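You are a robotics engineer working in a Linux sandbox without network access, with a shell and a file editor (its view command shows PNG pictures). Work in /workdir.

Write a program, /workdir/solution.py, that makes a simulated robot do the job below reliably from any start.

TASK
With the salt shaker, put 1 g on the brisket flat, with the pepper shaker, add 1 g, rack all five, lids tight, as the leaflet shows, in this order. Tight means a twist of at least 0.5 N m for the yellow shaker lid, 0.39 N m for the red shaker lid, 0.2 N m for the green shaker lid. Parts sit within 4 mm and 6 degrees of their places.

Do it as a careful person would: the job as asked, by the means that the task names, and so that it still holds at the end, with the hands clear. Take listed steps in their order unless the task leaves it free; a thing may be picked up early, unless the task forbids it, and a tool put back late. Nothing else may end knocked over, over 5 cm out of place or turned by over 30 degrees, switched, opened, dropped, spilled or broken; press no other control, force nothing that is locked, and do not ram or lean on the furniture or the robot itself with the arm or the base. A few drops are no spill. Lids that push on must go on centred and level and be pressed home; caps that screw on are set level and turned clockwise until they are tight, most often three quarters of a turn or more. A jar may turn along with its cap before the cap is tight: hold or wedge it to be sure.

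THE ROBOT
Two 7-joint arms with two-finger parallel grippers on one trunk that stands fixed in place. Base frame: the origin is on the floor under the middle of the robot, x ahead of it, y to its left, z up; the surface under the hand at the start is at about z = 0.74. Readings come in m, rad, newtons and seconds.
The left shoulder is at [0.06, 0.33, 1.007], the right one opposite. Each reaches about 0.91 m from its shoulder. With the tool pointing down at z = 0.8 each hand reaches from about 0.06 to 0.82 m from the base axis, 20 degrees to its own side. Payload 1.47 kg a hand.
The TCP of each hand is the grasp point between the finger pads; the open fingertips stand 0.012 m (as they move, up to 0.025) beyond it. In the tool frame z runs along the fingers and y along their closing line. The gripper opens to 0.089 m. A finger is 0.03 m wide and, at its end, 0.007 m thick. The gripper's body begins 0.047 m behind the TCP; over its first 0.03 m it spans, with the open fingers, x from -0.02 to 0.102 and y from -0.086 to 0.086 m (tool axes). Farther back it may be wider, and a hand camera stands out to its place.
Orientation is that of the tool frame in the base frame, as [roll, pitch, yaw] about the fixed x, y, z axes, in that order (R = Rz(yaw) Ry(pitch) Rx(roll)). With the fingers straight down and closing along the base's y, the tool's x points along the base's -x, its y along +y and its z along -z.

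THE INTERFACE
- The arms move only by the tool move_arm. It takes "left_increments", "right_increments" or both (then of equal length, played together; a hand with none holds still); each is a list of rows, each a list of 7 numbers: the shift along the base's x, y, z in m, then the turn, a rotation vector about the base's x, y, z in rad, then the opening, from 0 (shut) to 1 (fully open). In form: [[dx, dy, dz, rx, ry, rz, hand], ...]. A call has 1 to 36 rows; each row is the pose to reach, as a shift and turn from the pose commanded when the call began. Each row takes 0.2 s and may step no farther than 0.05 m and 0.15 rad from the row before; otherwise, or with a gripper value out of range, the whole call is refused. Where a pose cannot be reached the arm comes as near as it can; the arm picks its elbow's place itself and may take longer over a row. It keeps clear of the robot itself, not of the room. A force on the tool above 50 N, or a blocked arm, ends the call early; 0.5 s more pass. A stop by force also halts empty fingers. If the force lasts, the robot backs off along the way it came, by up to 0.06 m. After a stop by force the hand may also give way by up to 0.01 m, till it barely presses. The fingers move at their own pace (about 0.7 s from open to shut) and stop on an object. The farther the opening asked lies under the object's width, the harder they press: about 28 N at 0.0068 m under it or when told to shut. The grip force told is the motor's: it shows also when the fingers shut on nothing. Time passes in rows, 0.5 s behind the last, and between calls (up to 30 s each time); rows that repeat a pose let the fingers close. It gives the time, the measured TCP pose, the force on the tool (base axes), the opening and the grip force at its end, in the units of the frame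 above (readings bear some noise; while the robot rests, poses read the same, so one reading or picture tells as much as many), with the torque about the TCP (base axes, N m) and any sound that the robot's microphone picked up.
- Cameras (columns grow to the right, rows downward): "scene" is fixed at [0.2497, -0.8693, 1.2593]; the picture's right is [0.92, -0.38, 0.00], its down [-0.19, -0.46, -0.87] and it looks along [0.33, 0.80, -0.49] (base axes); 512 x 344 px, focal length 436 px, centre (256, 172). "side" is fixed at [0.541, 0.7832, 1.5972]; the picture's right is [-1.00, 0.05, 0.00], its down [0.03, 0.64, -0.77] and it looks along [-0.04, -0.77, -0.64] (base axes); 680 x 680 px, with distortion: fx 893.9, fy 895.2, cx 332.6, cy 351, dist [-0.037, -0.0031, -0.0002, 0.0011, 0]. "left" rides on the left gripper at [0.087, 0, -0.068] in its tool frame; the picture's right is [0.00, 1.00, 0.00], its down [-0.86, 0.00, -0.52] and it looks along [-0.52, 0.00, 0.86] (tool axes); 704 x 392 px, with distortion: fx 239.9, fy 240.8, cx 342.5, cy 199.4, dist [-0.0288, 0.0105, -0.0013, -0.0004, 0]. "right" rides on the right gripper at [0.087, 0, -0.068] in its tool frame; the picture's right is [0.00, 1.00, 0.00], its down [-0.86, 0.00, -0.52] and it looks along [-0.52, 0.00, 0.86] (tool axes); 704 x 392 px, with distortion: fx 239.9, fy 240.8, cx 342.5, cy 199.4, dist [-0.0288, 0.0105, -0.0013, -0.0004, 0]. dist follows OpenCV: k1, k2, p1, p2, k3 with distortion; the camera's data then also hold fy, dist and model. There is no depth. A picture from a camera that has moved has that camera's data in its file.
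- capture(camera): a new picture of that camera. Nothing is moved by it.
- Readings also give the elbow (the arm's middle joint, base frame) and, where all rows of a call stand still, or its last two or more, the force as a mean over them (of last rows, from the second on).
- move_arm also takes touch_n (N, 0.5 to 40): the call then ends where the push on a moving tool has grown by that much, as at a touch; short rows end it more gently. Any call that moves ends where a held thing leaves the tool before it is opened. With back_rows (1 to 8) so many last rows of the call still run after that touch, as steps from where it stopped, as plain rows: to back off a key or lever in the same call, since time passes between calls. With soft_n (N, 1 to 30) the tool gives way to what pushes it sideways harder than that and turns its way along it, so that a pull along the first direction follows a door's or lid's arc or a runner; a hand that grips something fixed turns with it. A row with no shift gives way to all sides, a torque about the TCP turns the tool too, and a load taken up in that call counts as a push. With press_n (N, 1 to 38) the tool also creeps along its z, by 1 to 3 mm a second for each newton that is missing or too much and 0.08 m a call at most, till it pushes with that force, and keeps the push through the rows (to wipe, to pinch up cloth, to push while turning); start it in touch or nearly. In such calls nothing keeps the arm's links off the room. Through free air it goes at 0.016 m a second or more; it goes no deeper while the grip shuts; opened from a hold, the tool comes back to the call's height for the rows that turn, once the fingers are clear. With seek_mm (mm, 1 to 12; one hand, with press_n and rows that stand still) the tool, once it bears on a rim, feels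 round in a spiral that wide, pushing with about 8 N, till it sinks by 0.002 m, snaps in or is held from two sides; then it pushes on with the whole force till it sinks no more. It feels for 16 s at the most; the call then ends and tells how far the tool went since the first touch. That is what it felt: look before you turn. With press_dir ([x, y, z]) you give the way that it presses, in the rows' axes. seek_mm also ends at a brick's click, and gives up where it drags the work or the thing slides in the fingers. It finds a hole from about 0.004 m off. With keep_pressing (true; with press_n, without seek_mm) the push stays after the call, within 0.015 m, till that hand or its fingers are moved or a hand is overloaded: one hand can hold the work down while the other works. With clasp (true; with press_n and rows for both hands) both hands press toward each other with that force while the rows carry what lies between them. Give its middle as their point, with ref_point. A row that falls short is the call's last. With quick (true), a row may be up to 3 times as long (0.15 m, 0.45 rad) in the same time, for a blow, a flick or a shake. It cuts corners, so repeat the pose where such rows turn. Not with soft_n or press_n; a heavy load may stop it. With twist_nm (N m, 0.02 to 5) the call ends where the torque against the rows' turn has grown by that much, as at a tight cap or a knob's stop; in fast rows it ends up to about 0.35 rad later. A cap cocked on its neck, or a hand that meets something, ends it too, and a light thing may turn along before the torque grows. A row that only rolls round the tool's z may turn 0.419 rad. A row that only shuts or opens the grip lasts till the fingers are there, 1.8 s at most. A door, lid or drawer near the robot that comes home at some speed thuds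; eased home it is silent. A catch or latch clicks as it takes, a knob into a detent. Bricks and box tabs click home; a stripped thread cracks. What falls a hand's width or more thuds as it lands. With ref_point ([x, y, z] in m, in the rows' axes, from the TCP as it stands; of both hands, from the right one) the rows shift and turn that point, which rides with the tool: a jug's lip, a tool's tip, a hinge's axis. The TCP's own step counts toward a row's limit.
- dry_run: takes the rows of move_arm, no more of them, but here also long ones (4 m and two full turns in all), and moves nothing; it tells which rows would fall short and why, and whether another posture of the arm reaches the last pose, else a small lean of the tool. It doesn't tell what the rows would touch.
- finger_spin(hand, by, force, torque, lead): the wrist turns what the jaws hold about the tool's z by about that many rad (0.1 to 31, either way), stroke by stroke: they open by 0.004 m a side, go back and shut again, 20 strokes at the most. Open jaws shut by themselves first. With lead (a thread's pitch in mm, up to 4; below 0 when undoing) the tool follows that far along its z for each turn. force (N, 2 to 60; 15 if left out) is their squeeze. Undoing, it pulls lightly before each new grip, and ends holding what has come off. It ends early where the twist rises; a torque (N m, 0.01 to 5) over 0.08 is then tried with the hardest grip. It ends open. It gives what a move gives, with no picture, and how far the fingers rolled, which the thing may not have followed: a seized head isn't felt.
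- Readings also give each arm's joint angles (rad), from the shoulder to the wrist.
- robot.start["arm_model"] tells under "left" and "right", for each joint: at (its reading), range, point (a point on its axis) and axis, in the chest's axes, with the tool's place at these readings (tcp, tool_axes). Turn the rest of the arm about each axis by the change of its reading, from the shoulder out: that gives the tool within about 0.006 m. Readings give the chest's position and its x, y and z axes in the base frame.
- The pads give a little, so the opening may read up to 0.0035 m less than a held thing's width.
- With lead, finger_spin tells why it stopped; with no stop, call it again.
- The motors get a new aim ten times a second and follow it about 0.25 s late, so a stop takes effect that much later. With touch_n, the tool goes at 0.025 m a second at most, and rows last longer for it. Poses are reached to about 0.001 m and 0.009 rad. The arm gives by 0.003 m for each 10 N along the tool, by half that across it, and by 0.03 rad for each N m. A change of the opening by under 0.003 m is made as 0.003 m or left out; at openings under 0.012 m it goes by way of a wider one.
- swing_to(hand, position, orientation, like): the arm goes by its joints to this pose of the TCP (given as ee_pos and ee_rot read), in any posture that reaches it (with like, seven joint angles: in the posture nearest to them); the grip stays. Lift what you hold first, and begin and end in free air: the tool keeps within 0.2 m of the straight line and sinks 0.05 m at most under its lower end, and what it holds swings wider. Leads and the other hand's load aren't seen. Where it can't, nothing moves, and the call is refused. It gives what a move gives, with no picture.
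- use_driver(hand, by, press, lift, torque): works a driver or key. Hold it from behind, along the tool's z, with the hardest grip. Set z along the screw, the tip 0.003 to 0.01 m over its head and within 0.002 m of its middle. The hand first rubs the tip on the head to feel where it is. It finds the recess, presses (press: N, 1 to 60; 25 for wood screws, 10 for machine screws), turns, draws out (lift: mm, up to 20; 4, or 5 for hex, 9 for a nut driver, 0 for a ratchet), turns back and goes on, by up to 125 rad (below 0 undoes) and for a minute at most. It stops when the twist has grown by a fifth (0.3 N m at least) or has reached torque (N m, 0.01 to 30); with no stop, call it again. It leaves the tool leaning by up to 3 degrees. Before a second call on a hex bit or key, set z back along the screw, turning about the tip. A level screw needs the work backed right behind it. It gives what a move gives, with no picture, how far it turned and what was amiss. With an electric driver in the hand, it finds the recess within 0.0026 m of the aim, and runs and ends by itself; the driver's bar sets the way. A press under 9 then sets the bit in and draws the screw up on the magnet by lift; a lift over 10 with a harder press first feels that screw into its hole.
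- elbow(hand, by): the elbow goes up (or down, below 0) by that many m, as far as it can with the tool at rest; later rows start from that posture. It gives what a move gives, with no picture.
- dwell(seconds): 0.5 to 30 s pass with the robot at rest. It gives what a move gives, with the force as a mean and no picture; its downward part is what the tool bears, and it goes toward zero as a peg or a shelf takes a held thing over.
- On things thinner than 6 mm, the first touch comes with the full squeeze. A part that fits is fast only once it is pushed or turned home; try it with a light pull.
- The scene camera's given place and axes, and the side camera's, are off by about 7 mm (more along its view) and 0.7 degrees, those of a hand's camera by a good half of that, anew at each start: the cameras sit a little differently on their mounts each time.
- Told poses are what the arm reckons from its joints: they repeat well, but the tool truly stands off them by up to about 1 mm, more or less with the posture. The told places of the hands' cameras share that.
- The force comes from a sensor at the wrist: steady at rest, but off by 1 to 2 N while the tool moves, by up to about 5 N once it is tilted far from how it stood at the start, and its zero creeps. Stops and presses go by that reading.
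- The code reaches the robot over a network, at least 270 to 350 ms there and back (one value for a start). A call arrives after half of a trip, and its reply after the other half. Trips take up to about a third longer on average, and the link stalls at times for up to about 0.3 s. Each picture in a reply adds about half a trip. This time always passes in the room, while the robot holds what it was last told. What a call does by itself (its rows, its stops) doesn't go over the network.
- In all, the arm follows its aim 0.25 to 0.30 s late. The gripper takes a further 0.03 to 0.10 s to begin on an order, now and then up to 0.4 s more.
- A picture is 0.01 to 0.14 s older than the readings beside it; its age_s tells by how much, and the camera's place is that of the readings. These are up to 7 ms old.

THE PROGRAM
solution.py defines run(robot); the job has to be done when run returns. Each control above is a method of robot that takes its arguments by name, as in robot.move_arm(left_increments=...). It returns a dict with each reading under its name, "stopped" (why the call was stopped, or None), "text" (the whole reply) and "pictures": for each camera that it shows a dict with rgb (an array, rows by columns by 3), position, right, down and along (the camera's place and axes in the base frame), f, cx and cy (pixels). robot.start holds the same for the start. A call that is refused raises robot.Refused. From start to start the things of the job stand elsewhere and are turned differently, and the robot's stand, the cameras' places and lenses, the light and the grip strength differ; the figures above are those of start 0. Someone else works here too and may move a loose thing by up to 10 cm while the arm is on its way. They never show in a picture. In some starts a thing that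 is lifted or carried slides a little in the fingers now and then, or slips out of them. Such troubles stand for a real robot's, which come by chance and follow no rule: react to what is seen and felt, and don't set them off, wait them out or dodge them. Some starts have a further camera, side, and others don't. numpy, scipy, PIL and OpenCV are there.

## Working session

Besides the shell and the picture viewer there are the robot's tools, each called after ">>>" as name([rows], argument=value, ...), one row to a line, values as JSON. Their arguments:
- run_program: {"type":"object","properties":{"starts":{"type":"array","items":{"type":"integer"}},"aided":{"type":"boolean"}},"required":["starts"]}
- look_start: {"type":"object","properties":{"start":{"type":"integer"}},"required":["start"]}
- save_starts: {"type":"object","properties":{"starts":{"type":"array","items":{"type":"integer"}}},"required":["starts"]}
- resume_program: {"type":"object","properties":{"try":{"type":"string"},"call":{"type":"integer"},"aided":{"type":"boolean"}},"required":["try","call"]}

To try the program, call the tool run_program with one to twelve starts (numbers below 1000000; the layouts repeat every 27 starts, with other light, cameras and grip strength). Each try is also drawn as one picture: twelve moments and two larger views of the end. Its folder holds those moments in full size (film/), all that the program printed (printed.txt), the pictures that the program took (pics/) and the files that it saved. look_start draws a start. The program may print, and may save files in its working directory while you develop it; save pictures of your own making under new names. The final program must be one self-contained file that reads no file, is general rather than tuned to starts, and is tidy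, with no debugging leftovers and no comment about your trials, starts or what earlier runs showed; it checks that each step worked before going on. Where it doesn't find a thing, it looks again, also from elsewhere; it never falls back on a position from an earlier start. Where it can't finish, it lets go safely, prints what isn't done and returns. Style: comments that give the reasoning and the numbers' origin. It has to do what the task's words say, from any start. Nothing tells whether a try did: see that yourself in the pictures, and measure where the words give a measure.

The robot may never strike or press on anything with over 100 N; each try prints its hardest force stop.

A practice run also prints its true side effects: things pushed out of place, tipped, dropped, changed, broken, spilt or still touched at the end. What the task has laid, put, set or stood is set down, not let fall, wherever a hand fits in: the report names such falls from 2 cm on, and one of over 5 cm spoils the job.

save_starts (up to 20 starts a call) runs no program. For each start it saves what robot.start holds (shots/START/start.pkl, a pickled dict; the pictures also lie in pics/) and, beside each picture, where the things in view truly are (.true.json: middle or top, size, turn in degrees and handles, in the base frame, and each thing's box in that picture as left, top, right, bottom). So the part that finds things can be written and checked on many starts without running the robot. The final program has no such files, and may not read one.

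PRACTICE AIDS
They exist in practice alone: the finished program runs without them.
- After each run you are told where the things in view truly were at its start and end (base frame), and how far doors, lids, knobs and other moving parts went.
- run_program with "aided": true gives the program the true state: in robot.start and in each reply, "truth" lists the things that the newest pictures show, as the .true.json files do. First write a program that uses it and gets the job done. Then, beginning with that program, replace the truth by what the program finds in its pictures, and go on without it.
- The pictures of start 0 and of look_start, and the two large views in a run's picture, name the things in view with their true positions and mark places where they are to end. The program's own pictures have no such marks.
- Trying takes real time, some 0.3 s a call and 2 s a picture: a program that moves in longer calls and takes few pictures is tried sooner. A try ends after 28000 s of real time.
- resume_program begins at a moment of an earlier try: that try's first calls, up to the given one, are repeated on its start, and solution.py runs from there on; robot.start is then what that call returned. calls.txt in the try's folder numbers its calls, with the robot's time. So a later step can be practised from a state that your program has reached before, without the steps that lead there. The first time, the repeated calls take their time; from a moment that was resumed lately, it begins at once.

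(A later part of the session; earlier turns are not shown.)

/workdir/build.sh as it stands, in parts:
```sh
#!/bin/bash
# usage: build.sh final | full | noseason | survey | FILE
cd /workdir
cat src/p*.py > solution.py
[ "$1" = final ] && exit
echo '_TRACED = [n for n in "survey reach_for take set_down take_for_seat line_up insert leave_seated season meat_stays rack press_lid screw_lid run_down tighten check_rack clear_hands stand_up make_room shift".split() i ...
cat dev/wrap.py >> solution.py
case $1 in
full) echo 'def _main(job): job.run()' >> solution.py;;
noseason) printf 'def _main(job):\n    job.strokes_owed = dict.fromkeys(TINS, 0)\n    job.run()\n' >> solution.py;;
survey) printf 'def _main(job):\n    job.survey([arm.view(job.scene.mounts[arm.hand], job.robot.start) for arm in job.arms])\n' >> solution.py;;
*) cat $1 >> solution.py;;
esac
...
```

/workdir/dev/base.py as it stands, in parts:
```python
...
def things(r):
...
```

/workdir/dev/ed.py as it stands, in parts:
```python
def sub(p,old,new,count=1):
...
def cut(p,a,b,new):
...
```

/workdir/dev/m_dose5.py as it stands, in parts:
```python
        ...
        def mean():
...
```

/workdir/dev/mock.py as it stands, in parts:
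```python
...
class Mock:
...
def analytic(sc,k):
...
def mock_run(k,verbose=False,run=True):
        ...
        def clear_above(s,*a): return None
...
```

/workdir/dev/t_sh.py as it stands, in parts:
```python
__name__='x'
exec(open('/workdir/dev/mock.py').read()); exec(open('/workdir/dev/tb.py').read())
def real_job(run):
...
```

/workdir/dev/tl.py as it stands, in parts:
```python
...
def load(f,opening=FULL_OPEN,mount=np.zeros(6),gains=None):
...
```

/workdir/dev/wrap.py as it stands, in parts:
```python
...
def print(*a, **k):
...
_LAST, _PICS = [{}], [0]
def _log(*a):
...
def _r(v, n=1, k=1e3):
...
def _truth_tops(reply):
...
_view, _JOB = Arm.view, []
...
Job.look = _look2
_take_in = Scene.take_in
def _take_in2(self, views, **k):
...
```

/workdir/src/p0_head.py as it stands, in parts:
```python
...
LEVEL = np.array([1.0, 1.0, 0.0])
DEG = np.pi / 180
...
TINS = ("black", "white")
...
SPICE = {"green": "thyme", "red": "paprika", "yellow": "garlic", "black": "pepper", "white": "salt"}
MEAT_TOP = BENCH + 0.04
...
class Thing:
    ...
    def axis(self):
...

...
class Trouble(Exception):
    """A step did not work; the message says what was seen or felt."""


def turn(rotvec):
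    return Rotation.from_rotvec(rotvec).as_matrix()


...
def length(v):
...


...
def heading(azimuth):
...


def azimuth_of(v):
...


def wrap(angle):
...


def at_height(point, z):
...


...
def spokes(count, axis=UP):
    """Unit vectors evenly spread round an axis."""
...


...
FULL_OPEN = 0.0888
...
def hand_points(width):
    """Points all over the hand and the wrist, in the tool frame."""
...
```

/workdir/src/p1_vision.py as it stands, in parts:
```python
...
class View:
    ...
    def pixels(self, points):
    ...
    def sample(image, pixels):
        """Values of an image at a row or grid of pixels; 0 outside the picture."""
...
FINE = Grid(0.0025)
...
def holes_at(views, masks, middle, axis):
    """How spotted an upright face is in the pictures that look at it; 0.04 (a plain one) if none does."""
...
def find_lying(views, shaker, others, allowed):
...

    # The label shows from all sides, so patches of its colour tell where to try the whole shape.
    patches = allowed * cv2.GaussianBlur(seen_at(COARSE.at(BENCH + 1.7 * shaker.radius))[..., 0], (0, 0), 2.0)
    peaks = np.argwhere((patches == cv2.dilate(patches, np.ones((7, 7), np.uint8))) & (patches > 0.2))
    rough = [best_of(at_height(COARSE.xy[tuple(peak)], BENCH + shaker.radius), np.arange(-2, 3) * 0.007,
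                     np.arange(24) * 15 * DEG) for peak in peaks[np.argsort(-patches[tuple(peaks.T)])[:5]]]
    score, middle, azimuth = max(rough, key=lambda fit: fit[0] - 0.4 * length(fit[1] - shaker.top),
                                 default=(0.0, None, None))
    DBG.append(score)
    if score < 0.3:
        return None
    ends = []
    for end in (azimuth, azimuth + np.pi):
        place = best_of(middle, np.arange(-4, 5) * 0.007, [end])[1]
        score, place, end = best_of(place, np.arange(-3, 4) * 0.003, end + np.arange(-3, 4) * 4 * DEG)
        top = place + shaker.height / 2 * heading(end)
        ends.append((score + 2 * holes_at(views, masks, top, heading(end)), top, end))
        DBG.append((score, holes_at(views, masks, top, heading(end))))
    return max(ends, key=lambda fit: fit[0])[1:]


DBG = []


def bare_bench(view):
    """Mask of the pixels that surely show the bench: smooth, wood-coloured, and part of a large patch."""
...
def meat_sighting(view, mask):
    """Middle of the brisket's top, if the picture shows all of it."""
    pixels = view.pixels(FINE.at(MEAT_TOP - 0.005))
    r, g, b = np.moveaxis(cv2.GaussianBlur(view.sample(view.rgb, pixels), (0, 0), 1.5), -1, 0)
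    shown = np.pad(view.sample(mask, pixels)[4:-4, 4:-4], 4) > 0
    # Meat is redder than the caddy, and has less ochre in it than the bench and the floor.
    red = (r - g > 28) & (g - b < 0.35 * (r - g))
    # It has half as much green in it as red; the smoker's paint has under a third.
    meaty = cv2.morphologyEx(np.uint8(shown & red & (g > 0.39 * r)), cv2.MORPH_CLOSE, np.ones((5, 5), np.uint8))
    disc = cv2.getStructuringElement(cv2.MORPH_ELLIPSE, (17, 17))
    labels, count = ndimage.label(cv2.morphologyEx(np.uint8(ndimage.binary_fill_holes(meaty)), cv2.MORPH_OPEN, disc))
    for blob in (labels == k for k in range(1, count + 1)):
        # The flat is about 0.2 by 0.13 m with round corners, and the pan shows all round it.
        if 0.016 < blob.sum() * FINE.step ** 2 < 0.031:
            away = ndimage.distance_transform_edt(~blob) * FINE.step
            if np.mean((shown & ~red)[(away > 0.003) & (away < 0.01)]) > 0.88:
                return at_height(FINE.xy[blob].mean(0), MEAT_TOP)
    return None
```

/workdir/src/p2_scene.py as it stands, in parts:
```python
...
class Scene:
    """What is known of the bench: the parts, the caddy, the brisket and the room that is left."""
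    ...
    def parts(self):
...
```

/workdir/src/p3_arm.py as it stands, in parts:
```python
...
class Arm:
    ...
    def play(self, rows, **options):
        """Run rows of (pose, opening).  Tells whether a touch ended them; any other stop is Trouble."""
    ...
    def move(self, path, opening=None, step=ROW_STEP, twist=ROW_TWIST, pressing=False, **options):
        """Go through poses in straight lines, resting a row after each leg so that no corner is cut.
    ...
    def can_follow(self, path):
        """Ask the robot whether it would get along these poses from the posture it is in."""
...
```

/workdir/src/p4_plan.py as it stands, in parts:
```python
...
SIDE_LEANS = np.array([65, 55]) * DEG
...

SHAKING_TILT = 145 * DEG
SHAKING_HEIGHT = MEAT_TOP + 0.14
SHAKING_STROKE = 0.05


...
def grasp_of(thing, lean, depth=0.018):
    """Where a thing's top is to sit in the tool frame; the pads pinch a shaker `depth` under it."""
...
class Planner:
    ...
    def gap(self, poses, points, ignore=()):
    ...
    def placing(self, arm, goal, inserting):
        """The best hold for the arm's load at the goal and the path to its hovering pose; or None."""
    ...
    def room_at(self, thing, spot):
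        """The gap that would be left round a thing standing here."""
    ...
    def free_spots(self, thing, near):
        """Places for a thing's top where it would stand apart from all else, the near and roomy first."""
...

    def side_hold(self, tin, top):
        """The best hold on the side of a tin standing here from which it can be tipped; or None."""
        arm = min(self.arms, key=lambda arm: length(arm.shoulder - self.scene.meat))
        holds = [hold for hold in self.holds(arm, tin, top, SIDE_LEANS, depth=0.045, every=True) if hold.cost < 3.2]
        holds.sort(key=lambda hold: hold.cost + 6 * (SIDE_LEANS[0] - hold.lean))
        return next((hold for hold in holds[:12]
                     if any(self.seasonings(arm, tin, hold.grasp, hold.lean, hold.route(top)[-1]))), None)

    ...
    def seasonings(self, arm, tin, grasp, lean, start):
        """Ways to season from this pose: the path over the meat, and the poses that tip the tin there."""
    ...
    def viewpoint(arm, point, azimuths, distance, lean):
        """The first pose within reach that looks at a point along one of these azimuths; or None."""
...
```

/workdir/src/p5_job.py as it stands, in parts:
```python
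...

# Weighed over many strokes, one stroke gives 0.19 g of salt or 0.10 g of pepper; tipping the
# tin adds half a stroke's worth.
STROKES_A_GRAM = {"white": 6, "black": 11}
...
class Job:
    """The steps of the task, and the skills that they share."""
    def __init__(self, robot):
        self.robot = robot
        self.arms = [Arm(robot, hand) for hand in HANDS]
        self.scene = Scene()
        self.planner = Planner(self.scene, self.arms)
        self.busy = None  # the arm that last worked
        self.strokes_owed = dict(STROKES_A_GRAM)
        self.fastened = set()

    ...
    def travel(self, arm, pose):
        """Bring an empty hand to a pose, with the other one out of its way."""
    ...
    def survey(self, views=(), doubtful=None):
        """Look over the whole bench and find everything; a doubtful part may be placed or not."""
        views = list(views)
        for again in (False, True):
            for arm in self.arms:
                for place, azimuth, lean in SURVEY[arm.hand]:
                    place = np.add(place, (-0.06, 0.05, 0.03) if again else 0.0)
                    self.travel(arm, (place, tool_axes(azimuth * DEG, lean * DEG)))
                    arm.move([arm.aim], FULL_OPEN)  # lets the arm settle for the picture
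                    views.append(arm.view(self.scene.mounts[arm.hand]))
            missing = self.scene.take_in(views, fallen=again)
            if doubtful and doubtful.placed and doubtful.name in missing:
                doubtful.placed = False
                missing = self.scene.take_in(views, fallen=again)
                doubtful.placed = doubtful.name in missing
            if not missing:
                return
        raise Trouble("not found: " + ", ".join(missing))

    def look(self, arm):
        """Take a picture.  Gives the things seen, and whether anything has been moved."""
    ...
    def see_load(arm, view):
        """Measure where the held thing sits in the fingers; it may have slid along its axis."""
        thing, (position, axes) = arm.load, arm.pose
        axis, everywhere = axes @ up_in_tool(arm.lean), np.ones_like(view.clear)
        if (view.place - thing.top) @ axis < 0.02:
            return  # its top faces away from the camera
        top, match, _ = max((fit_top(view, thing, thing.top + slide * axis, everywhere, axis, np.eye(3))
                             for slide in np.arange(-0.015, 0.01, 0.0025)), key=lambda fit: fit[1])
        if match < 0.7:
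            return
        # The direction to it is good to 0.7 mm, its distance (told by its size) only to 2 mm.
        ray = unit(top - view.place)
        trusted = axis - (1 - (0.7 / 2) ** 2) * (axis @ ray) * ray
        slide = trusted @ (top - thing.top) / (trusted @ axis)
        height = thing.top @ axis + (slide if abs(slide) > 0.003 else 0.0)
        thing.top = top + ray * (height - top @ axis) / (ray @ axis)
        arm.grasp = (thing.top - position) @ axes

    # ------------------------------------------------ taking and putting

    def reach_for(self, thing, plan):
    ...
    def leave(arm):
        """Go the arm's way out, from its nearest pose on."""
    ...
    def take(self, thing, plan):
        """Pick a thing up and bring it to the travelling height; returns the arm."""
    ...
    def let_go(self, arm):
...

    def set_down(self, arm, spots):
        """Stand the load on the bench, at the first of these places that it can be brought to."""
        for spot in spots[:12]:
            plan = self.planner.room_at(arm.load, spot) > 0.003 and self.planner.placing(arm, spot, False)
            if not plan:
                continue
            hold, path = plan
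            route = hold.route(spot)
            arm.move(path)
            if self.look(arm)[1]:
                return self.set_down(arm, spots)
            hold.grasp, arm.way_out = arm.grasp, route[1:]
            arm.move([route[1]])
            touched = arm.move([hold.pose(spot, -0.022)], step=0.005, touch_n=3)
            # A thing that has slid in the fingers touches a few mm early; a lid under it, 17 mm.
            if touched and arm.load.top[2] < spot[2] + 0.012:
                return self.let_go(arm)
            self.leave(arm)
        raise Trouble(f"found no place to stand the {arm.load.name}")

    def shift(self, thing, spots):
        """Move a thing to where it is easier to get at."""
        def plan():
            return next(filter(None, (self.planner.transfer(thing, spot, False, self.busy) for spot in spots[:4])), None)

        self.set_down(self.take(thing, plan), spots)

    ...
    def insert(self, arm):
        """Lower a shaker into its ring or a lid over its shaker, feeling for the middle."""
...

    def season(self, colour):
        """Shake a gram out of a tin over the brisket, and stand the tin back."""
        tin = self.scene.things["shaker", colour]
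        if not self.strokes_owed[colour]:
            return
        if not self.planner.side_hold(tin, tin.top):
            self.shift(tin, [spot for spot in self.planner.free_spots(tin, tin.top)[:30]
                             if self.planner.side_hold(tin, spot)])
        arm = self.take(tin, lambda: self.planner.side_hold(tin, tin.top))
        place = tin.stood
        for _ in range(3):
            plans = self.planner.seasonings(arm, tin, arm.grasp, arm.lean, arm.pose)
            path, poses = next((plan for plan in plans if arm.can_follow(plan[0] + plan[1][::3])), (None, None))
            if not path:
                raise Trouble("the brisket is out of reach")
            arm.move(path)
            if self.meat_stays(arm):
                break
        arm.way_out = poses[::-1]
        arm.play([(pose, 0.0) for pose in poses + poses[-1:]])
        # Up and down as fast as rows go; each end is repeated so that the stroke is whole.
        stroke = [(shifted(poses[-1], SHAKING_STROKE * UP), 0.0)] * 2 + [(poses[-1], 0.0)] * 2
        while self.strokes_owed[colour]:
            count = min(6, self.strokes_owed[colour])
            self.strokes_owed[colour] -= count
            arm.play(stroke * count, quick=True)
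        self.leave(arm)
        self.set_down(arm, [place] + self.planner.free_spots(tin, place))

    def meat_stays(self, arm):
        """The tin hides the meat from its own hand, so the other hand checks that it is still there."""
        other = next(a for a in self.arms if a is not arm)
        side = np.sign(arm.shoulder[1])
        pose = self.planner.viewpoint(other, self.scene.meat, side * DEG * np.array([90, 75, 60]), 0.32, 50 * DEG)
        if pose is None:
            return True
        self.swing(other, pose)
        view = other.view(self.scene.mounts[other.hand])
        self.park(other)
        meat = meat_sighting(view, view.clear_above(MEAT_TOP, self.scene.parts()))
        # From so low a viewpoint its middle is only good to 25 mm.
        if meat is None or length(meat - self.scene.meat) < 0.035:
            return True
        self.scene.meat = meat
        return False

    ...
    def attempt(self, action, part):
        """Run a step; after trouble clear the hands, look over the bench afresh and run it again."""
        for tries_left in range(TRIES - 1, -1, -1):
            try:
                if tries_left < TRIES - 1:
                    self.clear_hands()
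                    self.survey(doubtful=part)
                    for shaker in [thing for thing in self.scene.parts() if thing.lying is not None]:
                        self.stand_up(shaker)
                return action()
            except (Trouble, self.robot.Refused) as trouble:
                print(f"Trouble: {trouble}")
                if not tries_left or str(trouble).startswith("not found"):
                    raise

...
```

```bash
cd /workdir && cp -r src src_bak_0030 && python3 - <<'E'
import sys; sys.path.insert(0,'dev')
from ed import sub,cut
# --- head
sub(0,'''    """A step did not work; the message says what was seen or felt."""
''','''    """A step did not work; the message says what was seen or felt."""


class DeadEnd(Trouble):
    """Trouble that trying again would not mend."""
''')
# --- vision
sub(1,"    DBG.append(score)\n","")
sub(1,"        DBG.append((score, holes_at(views, masks, top, heading(end))))\n","")
sub(1,"DBG = []\n\n\n","")
sub(1,'''                return at_height(FINE.xy[blob].mean(0), MEAT_TOP)
    return None
''','''                return at_height(FINE.xy[blob].mean(0), MEAT_TOP)
    return None


def tone_of(view, meat):
    """By what share the brisket's middle, where the grains land, is lighter than the meat round it."""
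    def tone(radii):
        points = meat + np.concatenate([radius * spokes(int(8000 * radius)) for radius in radii])
        return np.log(view.sample(view.rgb, view.pixels(points)) + 10).mean()

    return tone(np.arange(0.001, 0.03, 0.001)) - tone(np.arange(0.04, 0.05, 0.001))
''')
# --- plan
sub(4,'''SHAKING_TILT = 145 * DEG
SHAKING_HEIGHT = MEAT_TOP + 0.14
SHAKING_STROKE = 0.05
''','''# A tin is tipped this far from upright, with the fingers this high: its sieve is then 0.1 m over the meat.
TIPPED_TILT = 145 * DEG
TIPPED_HEIGHT = MEAT_TOP + 0.14
SIDE_DEPTH = 0.045  # for that it is pinched this far under its top, near its centre of mass
''')
sub(4,"SHAKING_TILT","TIPPED_TILT"); sub(4,"SHAKING_HEIGHT","TIPPED_HEIGHT")
sub(4,'''        holds = [hold for hold in self.holds(arm, tin, top, SIDE_LEANS, depth=0.045, every=True) if hold.cost < 3.2]
''','''        holds = [hold for hold in self.holds(arm, tin, top, SIDE_LEANS, depth=SIDE_DEPTH, every=True)
                 if hold.cost < 3.2]
''')
sub(4,'''        arm = min(self.arms, key=lambda arm: length(arm.shoulder - self.scene.meat))
        holds = [hold for hold in self.holds(arm, tin''','''        arm = self.seasoning_arm()
        holds = [hold for hold in self.holds(arm, tin''')
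sub(4,'''    def side_hold(self, tin, top):''','''    def seasoning_arm(self):
        return min(self.arms, key=lambda arm: length(arm.shoulder - self.scene.meat))

    def side_hold(self, tin, top):''')
# --- job
cut(5,"# Weighed over many strokes","TIGHT = ",'''# A tin that is tipped over slowly gives one spurt and then stops.  Weighed over many tippings, a
# spurt is 0.25 g of salt or 0.2 g of pepper, the same within a tenth each time; fast strokes vary
# threefold.  The counts lie a little over the gram, so as not to fall short of it.
TIPPINGS = {"white": 5, "black": 6}
TONE_A_TIPPING = {"white": 0.02, "black": -0.02}  # how much a spurt lightens the brisket's middle
''')
sub(5,'''        self.strokes_owed = dict(STROKES_A_GRAM)
''','''        self.tipped = dict.fromkeys(TINS, 0)
        self.tone = None  # of the brisket, before the spice that is being put on
''')
sub(5,'raise Trouble("not found: "','raise DeadEnd("not found: "')
sub(5,'str(trouble).startswith("not found")','isinstance(trouble, DeadEnd)')
sub(5,'''        """Measure where the held thing sits in the fingers; it may have slid along its axis."""
''','''        """Measure where the held thing sits in the fingers, where it may have slid.  Tells whether it showed."""
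''')
sub(5,"            return  # its top faces away","            return False  # its top faces away")
sub(5,'''        if match < 0.7:
            return
''','''        if match < 0.7:
            return False
''')
sub(5,'''        arm.grasp = (thing.top - position) @ axes

''','''        arm.grasp = (thing.top - position) @ axes
        return True

''')
cut(5,"    def set_down(self","    def shift(self",'''    def set_down(self, arm, spots):
        """Stand the load on the bench, at the first of these places that it can be brought to."""
        early = np.zeros(3)  # where its top was when it last touched too soon
        for spot in spots[:40]:
            plan = (length((spot - early) * LEVEL) > 0.06 and self.planner.room_at(arm.load, spot) > 0.003
                    and self.planner.placing(arm, spot, False))
            if not plan:
                continue
            hold, path = plan
            route = hold.route(spot)
            arm.move(path)
            if self.look(arm)[1]:
                return self.set_down(arm, spots)
            hold.grasp, arm.way_out = arm.grasp, route[1:]
            arm.move([route[1]])
            if arm.move([hold.pose(spot, -0.022)], step=0.005, touch_n=3):
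                # A lid under it makes it touch 17 mm too soon.  If it does the same elsewhere,
                # it has slid in the fingers unseen, and this is the bench.
                if arm.load.top[2] < spot[2] + 0.012 or abs(arm.load.top[2] - early[2]) < 0.004:
                    return self.let_go(arm)
                early = arm.load.top
            self.leave(arm)
        raise Trouble(f"found no place to stand the {arm.load.name}")

''')
cut(5,"    def season(self","    def meat_stays(self",'''    def season(self, colour):
        """Put a gram from a tin on the brisket, and see that it shows there; if not, try once more."""
        if self.tone is None:
            self.tone = self.look_at_meat()
        for total in (TIPPINGS[colour], 2 * TIPPINGS[colour]):
            while self.tipped[colour] < total:
                self.tip_tin(self.scene.things["shaker", colour], total)
            # The tone is too coarse to weigh by: a third of the usual change will do.
            tone = self.look_at_meat()
            if (tone - self.tone) / TONE_A_TIPPING[colour] > TIPPINGS[colour] / 3:
                self.tone = tone
                return
        raise DeadEnd(f"no {SPICE[colour]} shows on the brisket")

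    def look_at_meat(self):
        """Look straight down on the brisket; gives its tone."""
        arm = self.planner.seasoning_arm()
        azimuths = azimuth_of(self.scene.meat - arm.shoulder) + DEG * np.array([0, 30, -30, 60, -60])
        pose = self.planner.viewpoint(arm, self.scene.meat, azimuths, 0.04, 31 * DEG)
        if pose is None:
            raise Trouble("the brisket is out of reach")
        self.travel(arm, pose)
        arm.move([pose], FULL_OPEN)
        view = arm.view(self.scene.mounts[arm.hand])
        meat = meat_sighting(view, view.clear_above(MEAT_TOP, self.scene.parts()))
        # Unless it has been moved, its place is kept, so that the tones are of the same patch.
        if meat is not None and length(meat - self.scene.meat) > 0.012:
            self.scene.meat = meat
            return self.look_at_meat()
        return tone_of(view, self.scene.meat)

    def tip_tin(self, tin, total):
        """Take a tin, tip it over the brisket up to this many times in all, and stand it back."""
        if not self.planner.side_hold(tin, tin.top):
            self.shift(tin, [spot for spot in self.planner.free_spots(tin, tin.top)[:30]
                             if self.planner.side_hold(tin, spot)])
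        arm = self.take(tin, lambda: self.planner.side_hold(tin, tin.top))
        for _ in range(3):
            plans = self.planner.seasonings(arm, tin, arm.grasp, arm.lean, arm.pose)
            path, poses = next((plan for plan in plans if arm.can_follow(plan[0] + plan[1][::3])), (None, None))
            if not path:
                raise Trouble("the brisket is out of reach")
            arm.move(path)
            if self.meat_stays(arm):
                break
        while self.tipped[tin.colour] < total:
            self.tipped[tin.colour] += 1
            arm.way_out = poses[::-1]
            arm.play([(pose, 0.0) for pose in poses + poses[-1:]])
            self.leave(arm)
            # Once it has slid it hangs off its centre of mass and would swivel, so it is taken afresh.
            if (not self.see_load(arm, arm.view(self.scene.mounts[arm.hand]))
                    or length(arm.grasp - grasp_of(tin, arm.lean, SIDE_DEPTH)) > 0.009):
                break
        self.set_down(arm, [tin.stood] + self.planner.free_spots(tin, tin.stood))

''')
E
sed -i 's/job.strokes_owed = dict.fromkeys(TINS, 0)/job.season = lambda colour: None/; s/season meat_stays/season tip_tin look_at_meat meat_stays/' build.sh
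python3 - <<'E'
p='/workdir/dev/wrap.py'; s=open(p).read()
s=s.replace('''_take_in = Scene.take_in''','''_see_load = Job.see_load
def _see_load2(arm, view):
    g0 = arm.grasp
    r = _see_load(arm, view)
    if arm.load.kind == "shaker" and arm.lean > 0.93:
        T = _truth_tops(_LAST[0]).get(("shaker", arm.load.colour))
        _log("  see_load", r, "off", _r(arm.grasp - grasp_of(arm.load, arm.lean, SIDE_DEPTH)), "err", T and (_r(arm.load.top - T[0]), T[1]))
    return r
Job.see_load = staticmethod(_see_load2)
_take_in = Scene.take_in''')
open(p,'w').write(s)
E
./build.sh full; cat dev/mock.py | head -120
```

```text
exec(open('/workdir/dev/tl.py').read())
import warnings; warnings.simplefilter('ignore')
class Refused(Exception): pass
class Mock:
    Refused=Refused
    def __init__(s,k):
        s.start=pickle.load(open(f'shots/{k}/start.pkl','rb')); st=s.start
        s.chain={h:Chain(st['arm_model'][h],np.array(st['chest position'])) for h in HANDS}
        s.pose={h:(np.array(st[h+'_ee_pos']),Rotation.from_euler('xyz',st[h+'_ee_rot']).as_matrix()) for h in HANDS}
        s.cmd=dict(s.pose); s.q={h:np.array(st[h+'_joint angles']) for h in HANDS}; s.w={h:FULL_OPEN for h in HANDS}
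        s.t=0; s.calls=0; s.pics=0; s.job=None; s.notes=[]
    def reply(s,stopped=None,text=''):
        s.calls+=1; s.t+=0.9
        r={'stopped':stopped,'text':text,'time':s.t}
        for h in HANDS:
            r.update({h+'_ee_pos':s.pose[h][0],h+'_ee_rot':Rotation.from_matrix(s.pose[h][1]).as_euler('xyz'),h+'_ft_force':np.zeros(3),h+'_moment':np.zeros(3),h+'_gripper_width':s.w[h],h+'_joint angles':s.q[h]})
        return r
    def poses(s,h,rows): return [(s.cmd[h][0]+np.array(r[:3]),turn(r[3:6])@s.cmd[h][1]) for r in rows]
    def dry_run(s,**kw):
        h='left' if 'left_increments' in kw else 'right'; rows=kw[h+'_increments']
        if len(rows)>36: raise Refused('dry rows %d'%len(rows))
        ps=[s.cmd[h]]+s.poses(h,rows)
        tot=sum(length(rotvec_of(a[1]@b[1].T)) for a,b in zip(ps,ps[1:]))
        if tot>4*np.pi: raise Refused('dry turns')
        return {'text':'ok'}
    def move_arm(s,touch_n=None,quick=False,**kw):
        h='left' if 'left_increments' in kw else 'right'; rows=kw[h+'_increments']; assert 1<=len(rows)<=36
        ps=s.poses(h,rows); prev=s.cmd[h]; m=3 if quick else 1
        for p,r in zip(ps,rows):
            assert 0<=r[6]<=1
            if length(p[0]-prev[0])>0.05*m+1e-9 or length(rotvec_of(p[1]@prev[1].T))>0.15*m: raise Refused(f'row {length(p[0]-prev[0])} {length(rotvec_of(p[1]@prev[1].T))}')
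            s.t+=max(0.2,length(p[0]-prev[0])/0.025 if touch_n else 0); prev=p
        q,ok=s.chain[h].solve(ps)
        if not ok.all(): s.notes.append(f'unreached {sys._getframe(3).f_code.co_name}/{sys._getframe(2).f_code.co_name} {ps[np.argmin(ok)][0]}')
        s.q[h]=q[-1]; s.pose[h]=s.cmd[h]=ps[-1]; stopped=None; text=''
        arm=s.job.arms[HANDS.index(h)]; sc=s.job.scene
        w=rows[-1][6]*FULL_OPEN
        near=[t for t in sc.parts() if t.gap(ps[-1][0])<0.0 or t.lying is None and length((t.top-ps[-1][0])*LEVEL)<0.03 and abs(t.top[2]-ps[-1][0][2])<0.06]
        near=[arm.load] if arm.load else near
        s.w[h]=max([w]+[2*t.radius-0.001 for t in near])
        if touch_n and arm.load:
            t=arm.load; top=posed(arm.grasp,ps[-1]); seat=sc.seat_of(t)
            z=seat[2]+(0.004 if t.kind=='lid' else 0) if length((top-seat)*LEVEL)<0.004 else BENCH+t.height
            if top[2]<z: s.pose[h]=s.cmd[h]=shifted(ps[-1],(z-top[2])*UP); stopped='touch'
        if sys._getframe(3).f_code.co_name=='press_lid': text='heard: snap'
        return s.reply(stopped,text)
    def swing_to(s,hand,position,orientation,like):
        p=(np.array(position),Rotation.from_euler('xyz',orientation).as_matrix()); q,ok=s.chain[hand].solve([p])
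        if not ok[0]: s.notes.append(f'swing unreached {p[0]}')
        s.t+=1+np.abs(q[0]-s.q[hand]).max(); s.q[hand]=q[0]; s.pose[hand]=s.cmd[hand]=p
        return s.reply()
    def dwell(s,seconds): s.t+=seconds-0.5; return s.reply()
def analytic(sc,k):
    T=truth(k); TP=true_parts(k)
    for key,t in sc.things.items(): t.top=at_height(TP[key],sc.height_of(t))
    sc.caddy=TP['caddy']; sc.meat=at_height(TP['meat'],MEAT_TOP)
    crown=T.get('skewer crown'); dx,dy=(crown['centre'][0]-0.615,crown['centre'][1]-0.28) if crown else (0,T['skewer pan']['centre'][1]-0.48) if 'skewer pan' in T else (0,0.15)
    P=COARSE.at(BENCH); X,Y=P[...,0],P[...,1]; H=np.zeros(X.shape)
    L=(X>0.795+dx)&(X<1.0+dx)&((np.abs(Y+0.25-dy)<0.215)|(Y>0.255+dy)); H[L]=np.minimum(0.35,0.03+1.8*(X-0.795-dx))[L]
    for j in range(3): H[np.hypot(X-0.715-dx,Y-0.206-dy-0.062*j)<0.02]=0.16
    H[np.hypot(X-0.615-dx,Y-0.28-dy)<0.055]=0.04
    H[(Y<-0.72+dy)&(X>0.3)]=0.07
    pan=T.get('small sheet pan'); c=pan['centre'] if pan else sc.meat; a=np.radians(pan['yaw'] if pan else -90)
    u=(P-np.array(c))@heading(a); v=(P-np.array(c))@heading(a+np.pi/2); H[(np.abs(u)<0.145)&(np.abs(v)<0.105)]=0.041
    solid=(LEVELS-BENCH<H[...,None])
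    room=ndimage.distance_transform_edt(~solid,sampling=(COARSE.step,COARSE.step,LEVEL_STEP)); sc.room=np.float32(np.where(solid,-0.004,room+0.002))
def mock_run(k,verbose=False,run=True):
    m=Mock(k); job=m.job=Job(m); sc=job.scene; out=[]; way=[None,0]
    def view(self,mount,reply=None): m.pics+=1; m.t+=0.5; return None
    Arm.view=view
    def take_in(views,**kw):
        if sc.room is None: analytic(sc,k)
        return []
    sc.take_in=take_in; sc.watch=lambda v: sc.exposed(); job.see_load=lambda a,v: None
    class V:
        def clear_above(s,*a): return None
    def wrench(self,point,count=1):
        if way[0] is None: return 9*UP,np.zeros(3)
        way[1]+=0.05; return 10*UP-5*way[0],way[1]*UP
    Arm.wrench=wrench
    tighten=job.tighten
    def t2(hold,w,goal):
        way[:]=[w,0]; r=tighten(hold,w,goal); way[0]=None; return r
    job.tighten=t2
    globals()['meat_sighting']=lambda v,mask: None
    def view(self,mount,reply=None): m.pics+=1; m.t+=0.5; return V()
    Arm.view=view
    cpu={}
    for n in ('transfer','placing','side_hold','screwing'):
        def wrapf(f,n):
            def g(*a):
                t0=time.time(); r=f(*a); cpu[n]=cpu.get(n,0)+time.time()-t0
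                h=r[0] if isinstance(r,tuple) else r
                nm=(a[0].name if isinstance(a[0],Thing) else a[0].load.name)
                if r is None: out.append(f'NONE-{n}({nm})') if f'NONE-{n}({nm})' not in out else 0
                elif isinstance(h,Hold) and (verbose or h.cost>2.5): out.append(f"{n[:5]}:{nm[:3]}{nm.split()[1][0]}/{h.arm.hand[0]}{h.lean/DEG:.0f}/c{h.cost:.1f}"+(f'/sp{(r[1][0]-r[1][1])/DEG:.0f}' if n=='screwing' else ''))
                return r
            return g
        setattr(job.planner,n,wrapf(getattr(job.planner,n),n))
    if not run: return job,m
    t0=time.time(); job.attempt=lambda a,p: a()
    import io,contextlib
    with contextlib.redirect_stdout(io.StringIO()) as f: job.run()
    if 'Stopped' in f.getvalue(): out.append('<<<'+f.getvalue().split('.')[0])
    print(k,f't{m.t:.0f} cpu{time.time()-t0:.0f}',' '.join(out),m.notes[:2],flush=True)
    return job
if __name__=='__main__':
    for k in map(int,sys.argv[1:]): mock_run(k,len(sys.argv)==2)
```

```bash
cd /workdir && python3 - <<'E'
import sys; sys.path.insert(0,'dev')
from ed import sub,cut
cut(5,"    def look_at_meat(self","    def tip_tin(self",'''    def look_at_meat(self):
        """Look straight down on the brisket, following it if it has been moved; gives its tone."""
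        arm = self.planner.seasoning_arm()
        for _ in range(3):
            azimuths = azimuth_of(self.scene.meat - arm.shoulder) + DEG * np.array([0, 30, -30, 60, -60])
            pose = self.planner.viewpoint(arm, self.scene.meat, azimuths, 0.04, 31 * DEG)
            if pose is None:
                raise Trouble("the brisket is out of reach")
            self.travel(arm, pose)
            arm.move([pose], FULL_OPEN)
            view = arm.view(self.scene.mounts[arm.hand])
            meat = meat_sighting(view, view.clear_above(MEAT_TOP, self.scene.parts()))
            # Within 12 mm the known place is kept, so that the tones are those of one patch.
            if meat is None or not 0.012 < length(meat - self.scene.meat) < 0.15:
                break
            self.scene.meat = meat
        return tone_of(view, self.scene.meat)

''')
p='/workdir/dev/mock.py'; s=open(p).read()
s=s.replace("job.see_load=lambda a,v: None","job.see_load=lambda a,v: True; globals()['tone_of']=lambda v,meat: 0.02*job.tipped['white']-0.02*job.tipped['black']")
open(p,'w').write(s)
p='/workdir/dev/wrap.py'; s=open(p).read()
s=s.replace('''_take_in = Scene.take_in''','''_meat_sighting = meat_sighting
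def meat_sighting(view, mask):
    r = _meat_sighting(view, mask)
    if _JOB[0].scene.meat is not None:
        _log("  meat_sighting", None if r is None else _r(r - _JOB[0].scene.meat, 0))
    return r
_take_in = Scene.take_in''',1)
open(p,'w').write(s)
E
cat dev/tl.py | head -20; ./build.sh full; (OMP_NUM_THREADS=1 python3 dev/mock.py 17 19 & OMP_NUM_THREADS=1 python3 dev/mock.py 23 24; wait)
python3 - <<'E'
import sys,glob,pickle,numpy as np
sys.argv=['x']
exec(open('/workdir/dev/mock.py').read().split("if __name__")[0])
for k in range(27):
    job,m=mock_run(k,run=False); analytic(job.scene,k); arm=job.planner.seasoning_arm()
    az=azimuth_of(job.scene.meat-arm.shoulder)+DEG*np.array([0,30,-30,60,-60])
    p=job.planner.viewpoint(arm,job.scene.meat,az,0.04,31*DEG)
    print(k,arm.hand[0],job.scene.meat[:2].round(2),None if p is None else (round(azimuth_of(p[1][:,2])/DEG-az[0]/DEG),round(job.planner.gap([p],hand_points(FULL_OPEN)),2)),end=' | ')
E
```

```text
import sys,json,glob,time,os,pickle
sys.path.insert(0,'/workdir'); os.chdir('/workdir')
for f in sorted(glob.glob('src/p*.py')): exec(compile(open(f).read(),f,'exec'))
from lay import truth
from mont import mont
np.set_printoptions(precision=4,suppress=True,linewidth=180)
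CAMERA_IN_TOOL = np.array([0.087, 0.0, -0.068])
CAMERA_AXES = np.array([[0.0, -0.8555, -0.5178], [1.0, 0.0, 0.0], [0.0, -0.5178, 0.8555]])
def picture(f):
    d=json.load(open(f[:-4]+'.json')); d['rgb']=cv2.imread(f)[...,::-1].copy(); return d
def load(f,opening=FULL_OPEN,mount=np.zeros(6),gains=None):
    d=picture(f); R=Rotation.from_matrix(np.column_stack([d[k] for k in ("right", "down", "along")])).as_matrix()@CAMERA_AXES.T
    pose=(np.array(d['position'])-R@CAMERA_IN_TOOL,R)
    v=View(d,'left' if 'left' in f else 'right',pose,opening,mount,gains); v.name=f; v.pose=pose; return v
def true_parts(s):
    T=truth(s%27); out={}
    t=T['spice caddy']; cad=np.array([*t['centre'][:2],np.radians(t['yaw'])])
    for c in COLOURS:
        out['lid',c]=np.array(T[c+' shaker lid']['centre'][:2]); out['shaker',c]=np.array(T[SPICE[c]+' shaker']['centre'][:2]); out['ring',c]=ring_top(cad,c)[:2]
    out['caddy']=cad; out['meat']=np.array(T['brisket flat']['centre'][:2])
23 t975 cpu39  []
17 t969 cpu41  ['unreached set_down/move [ 0.5426 -0.1176  0.7754]', 'unreached set_down/move [ 0.3575 -0.1605  0.7802]']
24 t1002 cpu56 NONE-transfer(green lid) trans:grel/l35/c2.8 ['unreached set_down/move [ 0.4157 -0.2052  0.7802]']
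19 t975 cpu57 trans:grel/r15/c3.2 trans:grel/r15/c3.2 ['unreached set_down/move [ 0.4037 -0.2627  0.7707]']
0 r [ 0.56 -0.49] (0, np.float32(0.2)) | 1 r [ 0.6  -0.32] (0, np.float64(0.17)) | 2 r [ 0.54 -0.41] (0, np.float32(0.2)) | 3 r [ 0.62 -0.31] (0, np.float32(0.2)) | 4 r [ 0.61 -0.38] (0, np.float32(0.2)) | 5 r [ 0.66 -0.39] (0, np.float32(0.2)) | 6 r [ 0.61 -0.4 ] (0, np.float32(0.2)) | 7 r [ 0.63 -0.5 ] (0, np.float32(0.2)) | 8 r [ 0.56 -0.4 ] (0, np.float32(0.2)) | 9 r [ 0.62 -0.34] (0, np.float32(0.2)) | 10 r [ 0.55 -0.41] (0, np.float32(0.2)) | 11 r [ 0.6  -0.45] (0, np.float32(0.2)) | 12 r [ 0.63 -0.36] (0, np.float64(0.18)) | 13 r [ 0.62 -0.47] (0, np.float64(0.19)) | 14 r [ 0.56 -0.39] (0, np.float32(0.2)) | 15 r [ 0.54 -0.32] (0, np.float64(0.17)) | 16 r [ 0.66 -0.4 ] (0, np.float32(0.2)) | 17 r [ 0.62 -0.42] (0, np.float32(0.2)) | 18 r [ 0.63 -0.34] (0, np.float32(0.2)) | 19 r [ 0.62 -0.42] (0, np.float32(0.2)) | 20 r [ 0.59 -0.45] (0, np.float64(0.2)) | 21 r [ 0.55 -0.39] (0, np.float32(0.2)) | 22 r [ 0.56 -0.34] (0, np.float32(0.2)) | 23 r [ 0.54 -0.41] (0, np.float32(0.2)) | 24 r [ 0.56 -0.49] (0, np.float32(0.2)) | 25 r [ 0.56 -0.49] (0, np.float64(0.17)) | 26 r [ 0.59 -0.34] (0, np.float32(0.2)) | 
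```

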